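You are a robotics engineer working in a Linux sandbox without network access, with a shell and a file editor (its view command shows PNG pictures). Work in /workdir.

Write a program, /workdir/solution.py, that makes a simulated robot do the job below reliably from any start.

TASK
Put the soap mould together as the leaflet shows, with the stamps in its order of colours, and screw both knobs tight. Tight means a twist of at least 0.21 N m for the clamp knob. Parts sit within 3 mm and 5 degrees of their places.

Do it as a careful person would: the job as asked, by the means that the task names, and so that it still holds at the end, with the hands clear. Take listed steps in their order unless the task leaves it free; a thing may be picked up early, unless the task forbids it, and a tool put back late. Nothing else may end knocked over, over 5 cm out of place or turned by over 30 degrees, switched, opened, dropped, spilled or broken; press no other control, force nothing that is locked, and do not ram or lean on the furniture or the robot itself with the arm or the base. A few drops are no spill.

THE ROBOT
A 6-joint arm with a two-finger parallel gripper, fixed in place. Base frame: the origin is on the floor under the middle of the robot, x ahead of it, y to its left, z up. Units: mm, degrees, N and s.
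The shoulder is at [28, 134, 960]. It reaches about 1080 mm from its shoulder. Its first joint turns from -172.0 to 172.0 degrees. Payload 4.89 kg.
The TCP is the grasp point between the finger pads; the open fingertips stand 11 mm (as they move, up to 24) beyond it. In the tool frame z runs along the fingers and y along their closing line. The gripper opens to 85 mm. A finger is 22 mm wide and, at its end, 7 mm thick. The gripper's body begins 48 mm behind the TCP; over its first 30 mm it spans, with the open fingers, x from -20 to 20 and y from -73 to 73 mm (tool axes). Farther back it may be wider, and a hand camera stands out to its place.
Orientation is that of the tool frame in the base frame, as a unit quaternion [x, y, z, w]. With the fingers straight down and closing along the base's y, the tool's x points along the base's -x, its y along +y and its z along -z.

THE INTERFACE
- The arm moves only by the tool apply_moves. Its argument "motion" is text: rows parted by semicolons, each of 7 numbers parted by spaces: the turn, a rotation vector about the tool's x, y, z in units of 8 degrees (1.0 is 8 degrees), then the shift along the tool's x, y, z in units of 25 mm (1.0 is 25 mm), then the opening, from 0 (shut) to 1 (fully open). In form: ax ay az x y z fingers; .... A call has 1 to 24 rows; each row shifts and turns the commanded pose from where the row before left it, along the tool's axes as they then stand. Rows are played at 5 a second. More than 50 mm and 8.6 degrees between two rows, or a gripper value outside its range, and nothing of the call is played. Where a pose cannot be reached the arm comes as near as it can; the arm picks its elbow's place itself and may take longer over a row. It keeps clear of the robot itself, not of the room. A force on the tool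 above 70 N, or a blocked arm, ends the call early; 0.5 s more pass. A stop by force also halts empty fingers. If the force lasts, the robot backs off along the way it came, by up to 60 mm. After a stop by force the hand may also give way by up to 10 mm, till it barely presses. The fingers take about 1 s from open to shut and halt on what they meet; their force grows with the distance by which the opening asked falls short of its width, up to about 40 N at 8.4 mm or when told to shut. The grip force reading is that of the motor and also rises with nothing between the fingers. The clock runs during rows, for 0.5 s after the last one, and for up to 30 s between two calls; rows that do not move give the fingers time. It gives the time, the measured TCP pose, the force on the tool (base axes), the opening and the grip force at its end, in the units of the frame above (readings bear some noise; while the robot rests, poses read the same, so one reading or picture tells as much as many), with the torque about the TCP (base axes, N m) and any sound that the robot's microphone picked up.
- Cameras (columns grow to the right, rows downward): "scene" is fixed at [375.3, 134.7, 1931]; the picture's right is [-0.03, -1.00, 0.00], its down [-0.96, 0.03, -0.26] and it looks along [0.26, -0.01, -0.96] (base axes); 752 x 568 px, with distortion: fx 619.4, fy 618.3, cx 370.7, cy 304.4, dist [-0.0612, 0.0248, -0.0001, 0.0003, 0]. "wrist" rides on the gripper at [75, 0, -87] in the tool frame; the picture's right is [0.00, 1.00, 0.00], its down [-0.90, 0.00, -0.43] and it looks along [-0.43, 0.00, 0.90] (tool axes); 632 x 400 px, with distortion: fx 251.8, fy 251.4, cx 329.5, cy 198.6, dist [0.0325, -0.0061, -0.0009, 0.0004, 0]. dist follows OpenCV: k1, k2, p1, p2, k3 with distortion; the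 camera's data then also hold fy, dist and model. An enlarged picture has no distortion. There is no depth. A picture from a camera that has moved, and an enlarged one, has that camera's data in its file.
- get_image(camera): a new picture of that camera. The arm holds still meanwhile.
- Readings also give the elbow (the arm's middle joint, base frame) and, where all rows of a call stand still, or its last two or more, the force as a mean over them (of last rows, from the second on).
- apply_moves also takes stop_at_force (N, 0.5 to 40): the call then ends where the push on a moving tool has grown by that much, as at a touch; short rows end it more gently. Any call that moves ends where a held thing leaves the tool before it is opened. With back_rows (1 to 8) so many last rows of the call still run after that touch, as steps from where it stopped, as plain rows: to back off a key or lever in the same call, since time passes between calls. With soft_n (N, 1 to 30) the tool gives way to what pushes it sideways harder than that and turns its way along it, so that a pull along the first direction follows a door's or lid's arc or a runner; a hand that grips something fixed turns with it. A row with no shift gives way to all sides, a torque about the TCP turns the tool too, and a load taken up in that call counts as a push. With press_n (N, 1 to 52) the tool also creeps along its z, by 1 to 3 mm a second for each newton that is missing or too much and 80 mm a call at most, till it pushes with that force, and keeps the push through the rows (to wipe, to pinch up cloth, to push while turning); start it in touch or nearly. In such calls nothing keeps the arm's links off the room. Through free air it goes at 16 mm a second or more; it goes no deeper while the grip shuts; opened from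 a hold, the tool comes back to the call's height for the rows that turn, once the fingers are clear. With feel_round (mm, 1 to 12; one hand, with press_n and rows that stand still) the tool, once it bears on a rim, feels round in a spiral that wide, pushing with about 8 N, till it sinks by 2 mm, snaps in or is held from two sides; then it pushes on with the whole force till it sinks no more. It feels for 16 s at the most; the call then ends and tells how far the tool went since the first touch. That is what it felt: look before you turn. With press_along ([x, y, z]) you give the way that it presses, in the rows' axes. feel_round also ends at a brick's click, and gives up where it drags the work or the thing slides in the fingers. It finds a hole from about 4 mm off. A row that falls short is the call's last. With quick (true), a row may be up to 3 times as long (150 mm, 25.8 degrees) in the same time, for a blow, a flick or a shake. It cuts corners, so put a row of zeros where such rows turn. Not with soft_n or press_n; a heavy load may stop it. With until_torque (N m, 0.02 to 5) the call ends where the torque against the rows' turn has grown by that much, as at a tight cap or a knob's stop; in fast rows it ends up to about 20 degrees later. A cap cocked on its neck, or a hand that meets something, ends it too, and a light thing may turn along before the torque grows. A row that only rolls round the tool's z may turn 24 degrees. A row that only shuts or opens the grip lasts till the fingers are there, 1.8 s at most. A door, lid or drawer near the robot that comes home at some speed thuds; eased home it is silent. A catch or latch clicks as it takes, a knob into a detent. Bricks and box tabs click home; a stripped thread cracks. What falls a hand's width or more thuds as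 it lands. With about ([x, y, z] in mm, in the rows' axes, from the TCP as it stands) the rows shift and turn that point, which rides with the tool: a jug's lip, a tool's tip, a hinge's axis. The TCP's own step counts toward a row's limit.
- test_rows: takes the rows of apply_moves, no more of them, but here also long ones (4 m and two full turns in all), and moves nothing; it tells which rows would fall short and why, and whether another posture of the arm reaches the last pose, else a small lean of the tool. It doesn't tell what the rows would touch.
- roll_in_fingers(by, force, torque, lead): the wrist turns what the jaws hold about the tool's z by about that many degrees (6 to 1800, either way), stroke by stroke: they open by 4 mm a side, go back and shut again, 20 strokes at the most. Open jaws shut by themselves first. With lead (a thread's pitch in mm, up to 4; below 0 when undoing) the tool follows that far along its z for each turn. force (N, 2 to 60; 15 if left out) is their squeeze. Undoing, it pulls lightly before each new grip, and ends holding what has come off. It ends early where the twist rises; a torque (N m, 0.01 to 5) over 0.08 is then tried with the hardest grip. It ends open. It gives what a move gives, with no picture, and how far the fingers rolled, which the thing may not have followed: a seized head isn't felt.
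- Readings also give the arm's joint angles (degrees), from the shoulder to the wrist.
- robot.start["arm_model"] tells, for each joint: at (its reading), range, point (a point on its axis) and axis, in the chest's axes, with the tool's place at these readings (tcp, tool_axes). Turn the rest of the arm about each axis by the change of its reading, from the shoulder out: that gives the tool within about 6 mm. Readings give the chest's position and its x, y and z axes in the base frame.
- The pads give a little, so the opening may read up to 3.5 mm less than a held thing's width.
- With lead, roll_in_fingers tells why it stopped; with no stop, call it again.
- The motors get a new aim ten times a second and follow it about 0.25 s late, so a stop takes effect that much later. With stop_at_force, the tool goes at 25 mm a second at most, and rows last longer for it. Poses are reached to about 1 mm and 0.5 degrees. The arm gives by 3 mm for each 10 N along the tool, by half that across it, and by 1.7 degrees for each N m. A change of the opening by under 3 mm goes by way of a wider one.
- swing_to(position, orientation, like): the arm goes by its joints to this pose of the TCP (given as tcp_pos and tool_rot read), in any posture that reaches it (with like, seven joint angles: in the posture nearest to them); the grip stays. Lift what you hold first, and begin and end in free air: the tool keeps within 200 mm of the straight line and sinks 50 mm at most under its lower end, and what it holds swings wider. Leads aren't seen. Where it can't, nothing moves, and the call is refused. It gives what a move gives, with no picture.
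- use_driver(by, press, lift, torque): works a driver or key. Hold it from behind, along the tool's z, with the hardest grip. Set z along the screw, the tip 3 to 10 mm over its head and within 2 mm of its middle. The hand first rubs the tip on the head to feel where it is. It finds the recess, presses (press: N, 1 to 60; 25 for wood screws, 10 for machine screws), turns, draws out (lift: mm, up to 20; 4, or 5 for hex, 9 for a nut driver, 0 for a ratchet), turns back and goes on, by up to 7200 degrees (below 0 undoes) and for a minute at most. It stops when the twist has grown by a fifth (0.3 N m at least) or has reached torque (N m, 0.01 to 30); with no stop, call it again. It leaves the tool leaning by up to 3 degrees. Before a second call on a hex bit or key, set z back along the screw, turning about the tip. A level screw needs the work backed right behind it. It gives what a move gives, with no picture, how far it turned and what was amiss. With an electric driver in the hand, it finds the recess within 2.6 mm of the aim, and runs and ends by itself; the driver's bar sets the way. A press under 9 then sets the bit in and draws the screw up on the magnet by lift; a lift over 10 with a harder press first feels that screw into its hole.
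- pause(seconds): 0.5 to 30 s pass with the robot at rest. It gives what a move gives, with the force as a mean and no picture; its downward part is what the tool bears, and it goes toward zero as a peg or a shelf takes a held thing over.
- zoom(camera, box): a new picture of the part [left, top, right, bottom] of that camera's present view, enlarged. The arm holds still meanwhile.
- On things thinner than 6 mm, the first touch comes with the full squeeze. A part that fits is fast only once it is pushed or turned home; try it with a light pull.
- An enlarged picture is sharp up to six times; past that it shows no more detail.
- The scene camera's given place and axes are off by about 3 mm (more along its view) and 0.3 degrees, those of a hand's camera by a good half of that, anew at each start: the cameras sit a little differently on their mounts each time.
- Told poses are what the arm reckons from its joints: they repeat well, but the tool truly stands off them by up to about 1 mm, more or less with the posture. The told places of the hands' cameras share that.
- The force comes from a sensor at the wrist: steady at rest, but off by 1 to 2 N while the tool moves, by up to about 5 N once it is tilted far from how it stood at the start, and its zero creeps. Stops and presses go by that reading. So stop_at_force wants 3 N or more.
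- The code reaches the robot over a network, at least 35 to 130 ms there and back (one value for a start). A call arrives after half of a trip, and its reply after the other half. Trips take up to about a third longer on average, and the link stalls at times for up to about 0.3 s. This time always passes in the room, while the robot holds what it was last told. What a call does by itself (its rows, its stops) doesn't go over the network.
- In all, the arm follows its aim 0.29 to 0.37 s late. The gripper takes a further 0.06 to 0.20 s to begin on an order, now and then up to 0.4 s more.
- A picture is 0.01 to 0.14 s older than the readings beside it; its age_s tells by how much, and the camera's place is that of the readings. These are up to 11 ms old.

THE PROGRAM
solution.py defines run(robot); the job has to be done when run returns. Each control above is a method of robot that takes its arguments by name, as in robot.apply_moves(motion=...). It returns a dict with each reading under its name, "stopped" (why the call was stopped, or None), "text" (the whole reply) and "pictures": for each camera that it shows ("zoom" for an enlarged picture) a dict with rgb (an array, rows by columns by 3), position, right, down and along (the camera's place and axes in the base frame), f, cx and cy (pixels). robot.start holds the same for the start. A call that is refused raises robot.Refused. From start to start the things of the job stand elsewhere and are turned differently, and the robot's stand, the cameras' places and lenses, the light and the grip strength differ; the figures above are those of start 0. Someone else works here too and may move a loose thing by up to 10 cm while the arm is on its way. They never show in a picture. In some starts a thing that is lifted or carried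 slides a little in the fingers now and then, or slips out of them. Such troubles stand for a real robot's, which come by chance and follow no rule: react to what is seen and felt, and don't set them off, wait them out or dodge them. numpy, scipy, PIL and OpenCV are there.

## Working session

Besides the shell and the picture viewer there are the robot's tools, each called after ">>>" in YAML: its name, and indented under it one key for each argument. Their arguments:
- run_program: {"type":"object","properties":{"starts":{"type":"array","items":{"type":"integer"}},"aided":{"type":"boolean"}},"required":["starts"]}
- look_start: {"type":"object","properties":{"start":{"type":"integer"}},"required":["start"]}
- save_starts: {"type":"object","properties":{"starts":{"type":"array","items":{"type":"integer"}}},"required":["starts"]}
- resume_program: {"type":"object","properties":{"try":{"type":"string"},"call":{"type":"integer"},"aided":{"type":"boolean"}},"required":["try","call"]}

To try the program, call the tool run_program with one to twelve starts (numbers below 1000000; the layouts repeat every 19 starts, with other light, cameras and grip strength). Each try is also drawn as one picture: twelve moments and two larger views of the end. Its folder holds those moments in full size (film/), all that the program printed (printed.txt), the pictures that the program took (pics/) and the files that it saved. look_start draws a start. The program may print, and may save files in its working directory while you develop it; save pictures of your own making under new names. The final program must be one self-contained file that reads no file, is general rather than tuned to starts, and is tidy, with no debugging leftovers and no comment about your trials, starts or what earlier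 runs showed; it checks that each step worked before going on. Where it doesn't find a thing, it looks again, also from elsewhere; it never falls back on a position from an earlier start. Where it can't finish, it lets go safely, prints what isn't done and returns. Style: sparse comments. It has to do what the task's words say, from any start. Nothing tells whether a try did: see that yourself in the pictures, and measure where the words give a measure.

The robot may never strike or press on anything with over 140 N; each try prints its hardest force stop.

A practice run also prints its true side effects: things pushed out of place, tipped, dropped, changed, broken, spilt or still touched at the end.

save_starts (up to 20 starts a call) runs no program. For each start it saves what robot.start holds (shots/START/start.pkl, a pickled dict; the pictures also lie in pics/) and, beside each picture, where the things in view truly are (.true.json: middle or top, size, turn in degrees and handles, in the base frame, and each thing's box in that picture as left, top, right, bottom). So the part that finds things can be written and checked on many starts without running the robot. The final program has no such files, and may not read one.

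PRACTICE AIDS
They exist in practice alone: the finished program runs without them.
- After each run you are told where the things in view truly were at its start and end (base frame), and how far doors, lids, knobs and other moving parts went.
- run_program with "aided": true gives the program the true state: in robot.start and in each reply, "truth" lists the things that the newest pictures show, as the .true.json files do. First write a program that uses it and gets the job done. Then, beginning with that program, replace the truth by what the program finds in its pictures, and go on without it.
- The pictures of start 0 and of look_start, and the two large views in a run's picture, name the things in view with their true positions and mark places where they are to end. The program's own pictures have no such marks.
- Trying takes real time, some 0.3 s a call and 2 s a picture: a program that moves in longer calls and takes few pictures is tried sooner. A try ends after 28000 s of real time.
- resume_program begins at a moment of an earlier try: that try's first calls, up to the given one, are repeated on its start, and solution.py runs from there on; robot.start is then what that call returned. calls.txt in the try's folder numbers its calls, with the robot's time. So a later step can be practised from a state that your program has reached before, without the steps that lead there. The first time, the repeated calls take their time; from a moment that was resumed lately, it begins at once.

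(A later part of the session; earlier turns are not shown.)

```bash
cd /workdir && ls && wc -l src/*.py && cat src/f_find.py
```

```text
dev
pics
py
runs
shots
solution.py
src
src_ctx10
src_ctx11
start0
v
   170 src/a_geometry.py
   187 src/b_kit.py
   150 src/c_arm.py
   247 src/d_vision.py
   139 src/e_bench.py
   486 src/f_find.py
   286 src/g_plan.py
   570 src/h_job.py
  2235 total
# ---------------------------------------------------------------- finding things

class Mosaic:
    """The pictures from one place, laid out on a level plane; rows run along its x, columns along its y."""

    def __init__(self, views, frame, xs, ys, grain=1.0):
        self.plane = frame @ shift(xs[0], ys[0]) @ np.diag([grain, grain, 1, 1])
        self.eye = views[0].T[:3, 3]
        size = int((ys[1] - ys[0]) / grain), int((xs[1] - xs[0]) / grain)
        total, weight = np.zeros(size[::-1] + (3,), np.float32), np.zeros(size[::-1], np.float32)
        for view in views:
            plane = inv(view.T) @ self.plane
            lens = np.array([[view.f, 0, view.centre[0]], [0, view.f, view.centre[1]], [0, 0, 1]])
            warp = functools.partial(cv2.warpPerspective, M=lens @ plane[:3, [1, 0, 3]], dsize=size,
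                                     flags=cv2.INTER_LINEAR | cv2.WARP_INVERSE_MAP)
            ahead = np.add.outer(plane[2, 0] * np.arange(size[1]), plane[2, 1] * np.arange(size[0])) + plane[2, 3] > 0
            share = warp(cv2.distanceTransform(view.free(), cv2.DIST_L1, 3)) * ahead
            blur = max(0.1, 0.4 * grain * view.f / abs(carry(inv(frame), view.T[:3, 3])[2]))
            total += warp(cv2.GaussianBlur(view.rgb, (0, 0), blur)) * share[..., None]
            weight += share
        self.valid = weight > 1
        self.rgb = np.rint(total / np.maximum(weight, 1e-3)[..., None]).astype(np.uint8)

    def place(self, pixel):
        return carry(self.plane, (*pixel, 0))

    def pixels(self, points):
        """Where the sight lines to these points meet the plane."""
        eye, local = (carry(np.linalg.inv(self.plane), some) for some in (self.eye, points))
        return eye[:2] + (local[..., :2] - eye[:2]) * eye[2] / (eye[2] - local[..., 2:])

    def sample(self, image, pixels):
        grid = pixels.astype(np.float32).reshape(len(pixels), -1, 2)
        return cv2.remap(image, grid[..., 1], grid[..., 0], cv2.INTER_LINEAR).reshape(*pixels.shape[:-1], -1)

    def segments(self):
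        """The ends of the straight edges."""
        ends = cv2.createLineSegmentDetector().detect(self.rgb[..., 0].copy())[0]
        return [] if ends is None else list(ends.reshape(-1, 2, 2)[..., ::-1].astype(float))

    def edge_field(self):
        """Each pixel's edge as a vector at twice its normal's angle, at most 1 long."""
        logs = np.log(self.rgb + np.float32(25))
        down, across = (cv2.Scharr(logs, cv2.CV_32F, dx, 1 - dx, scale=1 / 32) for dx in (0, 1))
        field = np.dstack([(down ** 2 - across ** 2).sum(2), 2 * (down * across).sum(2)])
        inside = cv2.erode(self.valid.astype(np.uint8), np.ones((3, 3)))
        return field * (inside / (np.linalg.norm(field, axis=2) + 0.06 ** 2))[..., None]


def hsv(rgb):
    """Hue in degrees, saturation and value."""
    rgb = np.asarray(rgb, np.float32)
    return np.moveaxis(cv2.cvtColor(rgb.reshape(-1, 1, 3) + 1, cv2.COLOR_RGB2HSV).reshape(rgb.shape), -1, 0)


def patches(mask, least):
    """The pixels of each connected patch."""
    labels, _ = ndimage.label(cv2.morphologyEx(mask.astype(np.uint8), cv2.MORPH_OPEN, np.ones((3, 3))))
    found = [np.argwhere(labels[box] == n + 1) + (box[0].start, box[1].start)
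             for n, box in enumerate(ndimage.find_objects(labels))]
    return [pixels for pixels in found if len(pixels) >= least]


def find_base(views):
    """The base's pose, by its red mark."""
    mosaic = Mosaic(views, shift(z=BENCH_HEIGHT - TABLE), (250, 1100), (-450, 900))
    hue, saturation, _ = hsv(mosaic.rgb)
    for pixels in patches(mosaic.valid & (np.abs((hue + 182) % 360 - 180) < 16) & (saturation > 0.35), 500):
        middle = pixels.mean(0)
        spread, axes = np.linalg.eigh(np.cov(pixels.T))
        width, length = np.sqrt(12 * spread)
        if width < 16 and 100 < length < 135:
            place = mosaic.place(middle)
            T = shift(*place) @ turn(Z, bearing(axes[:, 0] * np.sign(axes[:, 0] @ place[:2]))) @ shift(x=93)
            T, backing = fit(BASE, T, views, slack=(6, 6, 6, 0.3, 0.3, 2), search=8, reaches=(5, 3, 2, 1))
            if backing > 0.5:
                return T
    return None


def find_leaflet(view, frame):
    """The leaflet's pose, by its pale margin against the table."""
    logs = np.log(view.rgb + np.float32(10))
    pale = cv2.GaussianBlur(logs[..., 2] - logs[..., 0], (0, 0), 1.5)
    rim, outward = [], []
    for x in np.linspace(-200, 200, 16):
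        rim, outward = rim + [(x, -148.5, 0)], outward + [-Y]
    for y, side in itertools.product(np.linspace(-140, 20, 10), (-1, 1)):
        rim, outward = rim + [(210 * side, y, 0)], outward + [side * X]
    places = np.array([(x, y, 0) for x in range(100, 300, 4) for y in range(-140, 140, 4)], float)
    best = -np.inf, None
    for yaw in np.arange(-24, 24, 1.5):
        lead = 0
        for step in (-10, 8):
            points = carry(leaflet_pose(0, 0, yaw), np.add(rim, step * np.array(outward))) + places[:, None]
            pixels = view.project(carry(frame, points)).astype(np.float32)
            lead = lead - np.sign(step) * cv2.remap(pale, pixels[..., 0], pixels[..., 1], cv2.INTER_LINEAR,
                                                    borderMode=cv2.BORDER_REPLICATE).mean(1)
        if lead.max() > best[0]:
            best = lead.max(), frame @ leaflet_pose(*places[lead.argmax(), :2], yaw)
    T, backing = fit(LEAFLET, best[1], [view], slack=(6, 6, 6, 1, 2, 2), reaches=(7, 4, 2.5, 1.5))
    return T if backing > 0.5 else None


def read_plan(view, leaflet):
    """The paper's colour, and the stamps' colours peg by peg, from the panel that shows the mould from above."""
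    xs, ys = np.arange(10, 195, 0.5), np.arange(-62, -140, -0.5)
    panel = view.colours(carry(leaflet, np.stack(np.broadcast_arrays(xs, ys[:, None], 0), -1)))
    white = np.percentile(panel, 80, axis=(0, 1))
    hue, saturation, value = hsv(panel / white * 200)
    found = patches(ndimage.binary_fill_holes((saturation > 0.3) & (value > 25)), 8000)
    if len(found) != 1:
        return None
    low, high = np.percentile(found[0], [0.5, 99.5], axis=0)
    red = found[0][(np.abs((hue + 182) % 360 - 180) < 12)[tuple(found[0].T)] & (saturation > 0.55)[tuple(found[0].T)]]
    if len(red) < 100:
        return None
    way = np.sign(np.median(red[:, 0]) - (low + high)[0] / 2)
    hues = []
    for peg in PEGS:
        row, column = np.rint((low + high) / 2 - way * (high - low) * peg / BASE.size[:2]).astype(int)
        hues.append(hsv(np.mean(panel[row - 5:row + 6, column - 5:column + 6] / white * 200, axis=(0, 1)))[0])
    order = [min(HUES, key=lambda colour: abs((h - HUES[colour] + 180) % 360 - 180)) for h in hues]
    return (white, order) if all(order.count(colour) == KIT[STAMPS[colour]] for colour in HUES) else None


def looks_like(materials, rgb):
    hue, saturation, value = hsv(rgb)
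    return np.any([((hue - h0) % 360 <= h1 - h0) & (s0 <= saturation) & (saturation <= s1)
                   & (v0 <= value) & (value <= v1)
                   for (h0, h1), (s0, s1), (v0, v1) in map(MATERIALS.get, materials.split())], axis=0)


class Layer:
    """The table as the pictures from several places show it at one height: what lies at that height agrees."""
    GRAIN = 1.5

    def __init__(self, stations, frame, xs, ys, white):
        self.frame = frame
        self.mosaics = [Mosaic(views, frame, xs, ys, self.GRAIN) for views in stations]
        self.count = np.maximum(sum(mosaic.valid.astype(np.float32) for mosaic in self.mosaics), 1)
        self.edges = sum(mosaic.edge_field() for mosaic in self.mosaics) / self.count[..., None]
        self.white = white

    def masks(self, material):
        return [looks_like(material, mosaic.rgb * (200 / self.white)) & mosaic.valid for mosaic in self.mosaics]

    def share(self, material):
        return sum(mask / self.count for mask in self.masks(material))

    def lines(self):
        """The middles and directions of the straight edges."""
        lines, segments = [], sum((mosaic.segments for mosaic in self.mosaics), [])
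        for a, b in sorted(segments, key=lambda ends: -np.linalg.norm(ends[0] - ends[1])):
            repeats = (np.linalg.norm((a + b) / 2 - middle) < 40 and np.abs(([a, b] - middle) @ across).max() < 1.2
                       for middle, _, across in lines)
            if np.linalg.norm(b - a) * self.GRAIN > 35 and not any(repeats):
                along = unit(b - a)
                lines.append(((a + b) / 2, along, np.array([-along[1], along[0]])))
        return lines

    def discs(self, shape):
        """Scores and places of round patches of the shape's colour."""
        radius = np.hypot(*np.mgrid[-20:21, -20:21]) * self.GRAIN / (shape.size[0] / 2)
        core, rim = (radius > 0.4) & (radius < 0.9), (radius > 1.3) & (radius < 1.7)
        score = cv2.filter2D(self.share(shape.material), -1, core / core.sum() - rim / rim.sum())
        peaks = np.argwhere((score > 0.25) & (score == ndimage.maximum_filter(score, 21)))
        return [(score[tuple(peak)], shift(*self.mosaics[0].place(peak))) for peak in peaks]

    def rectangles(self, material, length, width):
        """Scores and poses of level rectangles of this size and colour."""
        long, short = round(length / self.GRAIN), round(width / self.GRAIN)
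        maps = np.dstack([self.edges, self.share(material)]).astype(np.float32)
        size = np.array([long + 50, short + 6])
        found = []
        for middle, along, across in self.lines:
            origin = middle - size[0] * along - size[1] * across
            strip = cv2.warpAffine(maps, np.c_[across, along, origin][::-1], 2 * size[::-1],
                                   flags=cv2.INTER_LINEAR | cv2.WARP_INVERSE_MAP)
            crosswise = strip[..., :2] @ (along[0] ** 2 - along[1] ** 2, 2 * along[0] * along[1])
            flanks = np.maximum(cv2.blur(-crosswise, (1, long)), 0)
            heads = np.maximum(cv2.blur(crosswise, (short, 2)), 0) + 0.1
            colour = cv2.blur(strip[..., 2], (max(short - 2, 1), long))
            score = np.minimum(colour / 0.6, 1) * np.cbrt(
                np.roll(flanks, short // 2, 1) * np.roll(flanks, short // 2 - short, 1)
                * np.sqrt(np.roll(heads, long // 2, 0) * np.roll(heads, long // 2 - long, 0)))
            score = score[long // 2:-long // 2, short // 2:-short // 2]
            peak = np.unravel_index(score.argmax(), score.shape)
            if score[peak] > 0.25:
                place = self.mosaics[0].place(origin + (peak[0] + long // 2) * along + (peak[1] + short // 2) * across)
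                found.append((score[peak], pose((self.frame @ turn(Z, bearing(along)))[:3, :3], place)))
        return found


class Leaning:
    """Finds boards that lie aslant, by edges that the pictures from several places put in mid-air."""

    def __init__(self, layer, shape, obstacles):
        self.mosaics, self.obstacles = layer.mosaics, obstacles
        self.size, self.stance = (shape.size[0], *sorted(shape.size[1:])), turn(X, 90 * (shape is BAR))
        self.maps = [np.dstack([mosaic.edge_field(), mask, mosaic.valid]).astype(np.float32)
                     for mosaic, mask in zip(self.mosaics, layer.masks(shape.material))]

    def along(self, a, b, count):
        """The mean edge strength, and the share of the board's colour, along lines from a to b."""
        points, total = np.linspace(a, b, count), 0
        for mosaic, maps in zip(self.mosaics, self.maps):
            pixels = mosaic.pixels(points)
            u, v = np.moveaxis(unit(pixels[-1] - pixels[0]), -1, 0)
            even, odd, colour, seen = np.moveaxis(mosaic.sample(maps, pixels), -1, 0)
            total = total + np.mean([np.maximum(even * (v * v - u * u) - odd * 2 * u * v, 0), colour, seen], axis=1)
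        return total[:2] / np.maximum(total[2], 2)

    def score(self, middle, along, across):
        """How well the pictures show the board's wide face, for each of many poses."""
        long, short = along * self.size[0] / 2, across * self.size[2] / 2
        flanks = [self.along(middle + side - long, middle + side + long, 24)[0] for side in (short, -short)]
        heads = [self.along(middle + end - short, middle + end + short, 6)[0] + 0.1 for end in (long, -long)]
        colour = self.along(middle - 0.9 * long - 0.5 * short, middle + 0.9 * long + 0.5 * short, 16)[1]
        return np.minimum(colour / 0.6, 1) * np.cbrt(np.prod(flanks, 0) * np.sqrt(np.prod(heads, 0)))

    def edges(self):
        """The ends of edges in mid-air: each end of a line in one picture is tried at every height."""
        heights, found = BENCH_HEIGHT + np.arange(0, 130, 3), []
        for mosaic, maps in zip(self.mosaics, self.maps):
            for ends in mosaic.segments:
                beside = ends.mean(0) + np.outer((-3, 3), unit(ends[1] - ends[0])[::-1] * (1, -1))
                sights = [mosaic.place(end) - mosaic.eye for end in ends]
                if np.linalg.norm(sights[0] - sights[1]) > 30 and mosaic.sample(maps, beside)[:, 2].max() > 0.5:
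                    a, b = (mosaic.eye + np.outer(heights - mosaic.eye[2], sight / sight[2]) for sight in sights)
                    a, b = np.repeat(a, len(b), 0), np.tile(b, (len(a), 1))
                    strength = self.along(a, b, 8)[0] - 0.05 * np.abs(unit(b - a)[:, 2])
                    a, b = a[strength.argmax()], b[strength.argmax()]
                    if strength.max() > 0.4 and self.obstacles.room((a + b)[None] / 2) > 3:
                        found.append((a, b))
        return found

    def board(self, a, b):
        """The score and pose of the likeliest board that has this for a part of a long edge."""
        length, thickness, width = self.size
        along, rolls = unit(b - a), np.radians(np.arange(0, 360, 3))[:, None]
        level = unit(np.cross(Z, along))
        ways = np.cos(rolls) * level + np.sin(rolls) * np.cross(along, level)
        strength = self.along(a + width * ways, b + width * ways, 12)[0]
        across = ways[np.argmax(strength * self.along(a + 0.2 * width * ways, b + 0.8 * width * ways, 12)[1])]
        middles = (a + b + width * across) / 2 + np.outer(np.arange(-length / 2, length / 2, 1.5), along)
        best = np.array([middles[self.score(middles, along, across).argmax()], along, across])
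        for spread in (2.5, 2.5, 2, 1.5, 1.5, 1, 0.7):
            noise = np.random.normal(0, spread, (3, 300, 3)) * np.reshape((1, 2 / length, 1 / width), (3, 1, 1))
            middles, alongs, acrosses = best[:, None] + noise * np.linspace(0, 1, 300)[:, None]
            poses = np.array([middles, unit(alongs), unit(np.cross(np.cross(alongs, acrosses), alongs))])
            scores = self.score(*poses)
            best = poses[:, scores.argmax()]
        middle, along, across = best
        T = pose(np.c_[along, np.cross(across, along), across], middle)
        behind = np.sign(T[:3, 1] @ (middle - self.mosaics[0].eye)) * thickness / 2
        return scores.max(), T @ shift(y=behind) @ self.stance

    def boards(self):
        return [found for found in itertools.starmap(self.board, self.edges()) if found[0] > 0.3]


def upward(T):
    """Which of a part's axes is nearest to upright."""
    return int(np.abs(T[2, :3]).argmax())


def colour_match(shape, T, views, solids, white):
    """The share of the part's upper face that has its colour."""
    up = upward(T)
    grid = np.array(list(itertools.product((-0.8, -0.45, 0.45, 0.8), repeat=3))) * shape.size / 2
    if shape.disc and up != 2:
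        T, up = T @ turn(Z, bearing(T[2, :2])), 0
    if shape.disc:
        grid *= 0.8 if up == 2 else 0.4
    grid[:, up] = np.sign(T[2, up]) * shape.size[up] / 2
    points = carry(T, grid)
    near = [solid for solid in solids if solid.distance(T[:3, 3]) < shape.size.max() / 2 + 120]
    seen = [points[view.shows(points, near, -0.5)] for view in views]
    colours = [view.colours(some) for view, some in zip(views, seen) if len(some)]
    return looks_like(shape.material, np.vstack(colours) * (200 / white)).mean() if colours else 0.5


def rest_poses(shape, T, solids):
    """The ways that a part could lie at about T, level or leaning on what is under it."""
    obstacles, up = Obstacles(solids), upward(T)
    level = pose((swing(T[:3, up] * np.sign(T[2, up]), Z) @ T)[:3, :3], T[:3, 3])
    foot = shape.solid.skin(max(2.5, shape.size.max() / 60)) @ level[:3, :3].T
    foot = foot[foot[:, 2] < foot[:, 2].min() + 0.01] * (1, 1, 0)
    found = []
    for nudge in (0 * X, 5 * X, -5 * X, 5 * Y, -5 * Y):
        heights = obstacles.ground(T[:3, 3] + nudge + foot + (shape.size[up] / 2 + 8) * Z)
        plane = optimize.linprog([0, 0, 1], -foot - Z, -heights, bounds=(None, None)).x
        if plane is not None:
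            normal = unit(np.r_[-plane[:2], 1])
            rest = pose((swing(Z, normal) @ level)[:3, :3], (*T[:2, 3], plane[2] + shape.size[up] / 2 / normal[2]))
            if (abs(rest[2, 3] - T[2, 3]) < max(11, shape.size[0] / 8)
                    and all(np.any(np.array(apart(rest, old)) > (2, 2.5)) for old in found)):
                found.append(rest)
    return found


class Sighting:
    """Some views of one part."""

    def __init__(self, shape, views, solids, white):
        self.shape, self.views, self.solids, self.white = shape, views, solids, white

    def fit(self, T, slack, reaches=(1.8, 1.2, 0.7, 0.5), search=0.0, by_colour=True):
        """The pose near T that fits best, and how sure it is by edges and colour."""
        T, backing = fit(self.shape, T, self.views, self.solids, slack, search, reaches)
        if by_colour and self.shape is not KNOB:  # a knob's top mirrors the light
            backing *= min(1, 0.3 + colour_match(self.shape, T, self.views, self.solids, self.white) / 0.8)
        return T, backing

    def best(self, fits):
        return max(fits, key=lambda found: found[1] + 0.06 * self.shape.disc * found[0][2, 2])

    def cross_edges(self, T):
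        return tally(traces_of(self.shape, T, self.views, self.solids, lengthwise=False), T)

    def slots_shown(self, T):
        """How well the edges across a board bear this pose out: they alone tell where its slots are."""
        found, total = self.cross_edges(T)
        return found - total / 2

    def held(self, hold):
        """How a part that sat like this sits in the fingers now, and how sure that is.

        It may have sunk, shifted and pivoted between the pads; of two poses that look alike, the nearer is believed.
        """
        shape, tool, across = self.shape, self.views[0].tool, np.abs(hold[1, :3]) > 0.7
        down = tool[:3, :3] @ unit(tool[2, :3] * (-1, 0, -1))
        level, pads = np.cross(down, tool[:3, 1]), carry(tool, 16 * Z)
        loose = 6 if shape.disc else 1

        def refit(guess, give, spin, reaches=(1.5, 1, 0.6, 0.5)):
            slack = np.r_[np.where(across, 0.5, give), np.where(across, spin, 0.5)]
            return fit(shape, guess, self.views, self.solids, slack, 0, reaches)

        def merit(guess):
            way, turned = carry(guess @ inv(T), pads) - pads, apart(guess, T)[1] / loose
            sunk = np.interp(way @ down, (-3, 0, 1, 6), (2, 0.2, 0, 1))
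            doubt = min(0.3 * (way @ level) ** 2, 4.8 / loose) + sunk + min(0.3 * turned, 1)
            return tally(traces, guess, strict=True)[0] - doubt

        T, _ = refit(tool @ hold, 0.1, 0.1, (2.5, 1.5, 0.8, 0.5))
        traces = traces_of(shape, T, self.views, self.solids)
        pivots = [about(pads, turn(tool[:3, 1], pitch * min(loose, 2.5))) for pitch in np.arange(-13.5, 14, 1.5)]
        asides = [shift(*aside * level) for aside in np.arange(-9, 9.1, 1.5) if abs(aside) > 2]
        guesses = []
        for steps, count in ((pivots, 10), (asides, 3)):
            poses = [shift(*drop * down) @ step @ T for drop in np.arange(-3, 16, 1.5) for step in steps]
            guesses += sorted(poses, key=merit)[-count:]
        unmoved = refit(T, 0.5, 0.3 * loose)
        slid = max((refit(guess, 1.5, 1.5 * loose, (2.5, 1.5, 0.8, 0.5)) for guess in guesses),
                   key=lambda found: merit(found[0]))
        clear = merit(slid[0]) > merit(unmoved[0]) + 0.6 and shape.stray(slid[0], T) > 2.2
        T, sureness = slid if clear else unmoved
        return inv(tool) @ T, sureness

    def wrong_way_up(self, T):
        """A stamp's top bears a pattern; its underside is plain, with a dark hole."""
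        span, votes = np.arange(-14, 14.1, 0.25), 0
        radius = np.hypot(span[:, None], span)
        band = (radius > 7.5) & (radius < 13)
        for view in self.views:
            facing = unit(carry(inv(T), view.T[:3, 3]))[2]
            face = carry(T, np.stack(np.broadcast_arrays(span[:, None], span, 5.25 * np.sign(facing)), -1))
            light = np.log(view.colours(face).max(2) + 10)
            relief = np.abs(ndimage.gaussian_filter(light, 1.2) - ndimage.gaussian_filter(light, 6))
            plain = np.percentile(relief[band], 90) < 0.04
            holed = np.median(light[band]) - np.median(light[radius < 2.5]) > 0.1
            votes += facing * abs(facing) * (-1 if plain and holed else 1)
        return bool(votes < 0)

    def locate(self, guesses, search):
        slack = (4, 4, 3, 6, 6, 10) if self.shape.disc else (4, 4, 3, 3, 3, 3)
        return self.best(self.fit(guess, slack, reaches, radius) for guess in guesses
                         for radius, reaches in ((0, (1.8, 1.2, 0.7)), (search, (3, 2, 1.2, 0.7))))

    def other_stances(self, T):
        """A disc at about T, lying flat and standing on its rim; a standing board, leaning either way."""
        size, up = self.shape.size, upward(T)
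        if not self.shape.disc:
            foot = T[:3, 3] - size[up] / 2 * Z
            return [about(foot, turn(T[:3, 2 * (up == 0)], lean)) @ T for lean in (-6, -3, 3, 6)]
        foot = shift(*T[:2, 3], Obstacles(self.solids).ground(T[None, :3, 3] + 10 * Z)[0])
        return [raised(foot, size[2] / 2)] + [
            raised(foot, size[0] / 2) @ turn(Z, yaw) @ turn(Y, 90) for yaw in range(0, 180, 20)]

    def slid_along(self, T):
        """A board at T, moved along its length to where the edges across it fit best."""
        traces = traces_of(self.shape, T, self.views, self.solids, lengthwise=False)
        return T @ twist(slide(traces, T, np.outer(np.arange(-16, 16.1, 0.5), np.eye(6)[0]), 18))

    def recognise(self, T, search):
        """Like fit, for a part that lies loose and may be tilted or either way up."""
        shape = self.shape
        found = self.locate([T] + rest_poses(shape, T, self.solids), search)
        if found[1] < 0.8:
            found = self.best([found, self.locate(self.other_stances(T), 10 if shape.disc else search)])
        spins = [turn(Z, yaw) for yaw in ((0, 15, 30) if shape is KNOB else (0,))]
        guesses = [found[0] @ flip @ spin for flip in shape.flips for spin in spins]
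        guesses += [] if shape.disc else [self.slid_along(guess) for guess in guesses]
        fits = [self.fit(guess, (2, 2, 2, 2, 2, 8)) for guess in guesses]
        if shape is KNOB:
            T, sureness = self.best(fits)
        elif shape.disc:
            T, sureness = fits[self.wrong_way_up(found[0])]
        else:
            T, sureness = max(fits, key=lambda found: found[1] + self.slots_shown(found[0]) / 50)
        resting = [self.fit(guess, (1, 1, 0.5, 0.5, 0.5, 2)) for guess in rest_poses(shape, T, self.solids)]
        T, sureness = max([(T, sureness - 0.03)] + resting, key=lambda found: found[1])
        return T, sureness - self.doubt(T)

    def doubt(self, T):
        """It speaks against a pose if it hangs in the air, or if only a board's long edges bear it out."""
        afloat = Obstacles(self.solids).room(carry(T, self.shape.solid.skin(6)))
        found, total = self.cross_edges(T)
        share = 1 if self.shape.disc else (found + 2) / (total + 2)
        return np.interp(afloat, (3, 25), (0, 0.25)) + np.interp(share, (0.5, 0.75), (0.12, 0))


def take_stock(stations, bench, xs, ys, white, heights):
    """Adds to the bench's list the missing parts that lie on this stretch of the table, at one of these heights."""
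    views = sum(stations, [])
    layer = functools.lru_cache(6)(lambda z: Layer(stations, bench.frame @ shift(z=z), xs, ys, white))

    def explained(shape, T):
        """The share of the sight lines through a part at T that meet a listed part of the same material."""
        alike, shares = [part.solid for part in bench.parts if part.shape.material == shape.material], []
        for point in carry(T, np.outer([0] if shape.disc else np.linspace(-0.4, 0.4, 5), X) * shape.size):
            eyes = np.array([view.T[:3, 3] for view in views if view.frames(view.project(point))] or [point + 400 * Z])
            shares.append(np.any([solid.hides(eyes, 2 * point - eyes, 3) for solid in alike], axis=0).mean())
        return np.mean(shares)

    def level_hints(shape):
        if shape.disc:
            return [hint for z in {15 * round((z + 6) / 15) for z in heights} for hint in layer(z).discs(shape)]
        return [(score, T @ shift(z=-shape.size[up] / 2) @ turn(X, 90 * (2 - up)))
                for up in (2, 1) for z in {5 * round((z + shape.size[up]) / 5) for z in heights}
                for score, T in layer(z).rectangles(shape.material, shape.size[0], shape.size[3 - up])]

    def other_hints(shape):
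        last_seen = [(0.6, part.T) for part in bench.gone if part.shape is shape][-2:]
        return last_seen + ([] if shape.disc else Leaning(layer(10), shape, Obstacles(bench.solids())).boards())

    def taken(shape, T):
        core = carry(T, np.outer(np.linspace(-0.3, 0.3, 9), X) * shape.size)
        inside = [part.solid.distance(core) < shape.size.min() / 2 for part in bench.parts]
        inside += [bench.leaflet.distance(core) < 6, BASE.solid.distance(bench.local(core)) < 0]
        x, y, z = bench.local(T[:3, 3])
        return (np.any(inside, axis=0).mean() > 0.5 or x < TABLE_X[0] - 6 or abs(y) > TABLE_Y[1] - 10 or z < TABLE - 10
                or sum(part.shape is shape and apart(part.T, T)[0] < 12 for part in bench.gone) > 1)

    def add(shape, T):
        if bench.missing(shape) and not taken(shape, T):
            bench.parts.append(Part(shape, T))

    def weighed(shape, hints):
        """Closer looks at the likeliest hints, each with its merit."""
        sighting, tried = Sighting(shape, views, bench.solids(), white), []
        tries = 16 if shape is KNOB else 2 + 2 * bench.missing(shape)
        discount = ((0, 1), (0, 1)) if shape.disc else ((0.5, 0.9), (0, 0.4))
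        hints = [(score - np.interp(explained(shape, T), *discount), T) for score, T in hints]
        for score, T in sorted(hints, key=lambda hint: -hint[0]):
            fresh = all(apart(T, old)[0] > 12 for old in tried) and not taken(shape, T)
            if fresh and len(tried) < tries and bench.missing(shape):
                tried.append(T)
                T, sureness = sighting.recognise(T, 4)
                if shape.disc and sureness > 0.8:
                    add(shape, T)
                elif sureness > 0.5:
                    yield score + sureness, T

    for shape in sorted(KIT, key=lambda shape: -shape.size[0]):
        found = []
        for hints, enough in ((level_hints, 1.5), (other_hints, 1.05)):
            if bench.missing(shape):
                found += weighed(shape, hints(shape))
            for merit, T in sorted(found, key=lambda pair: -pair[0]):
                if merit > enough:
                    add(shape, T)
```

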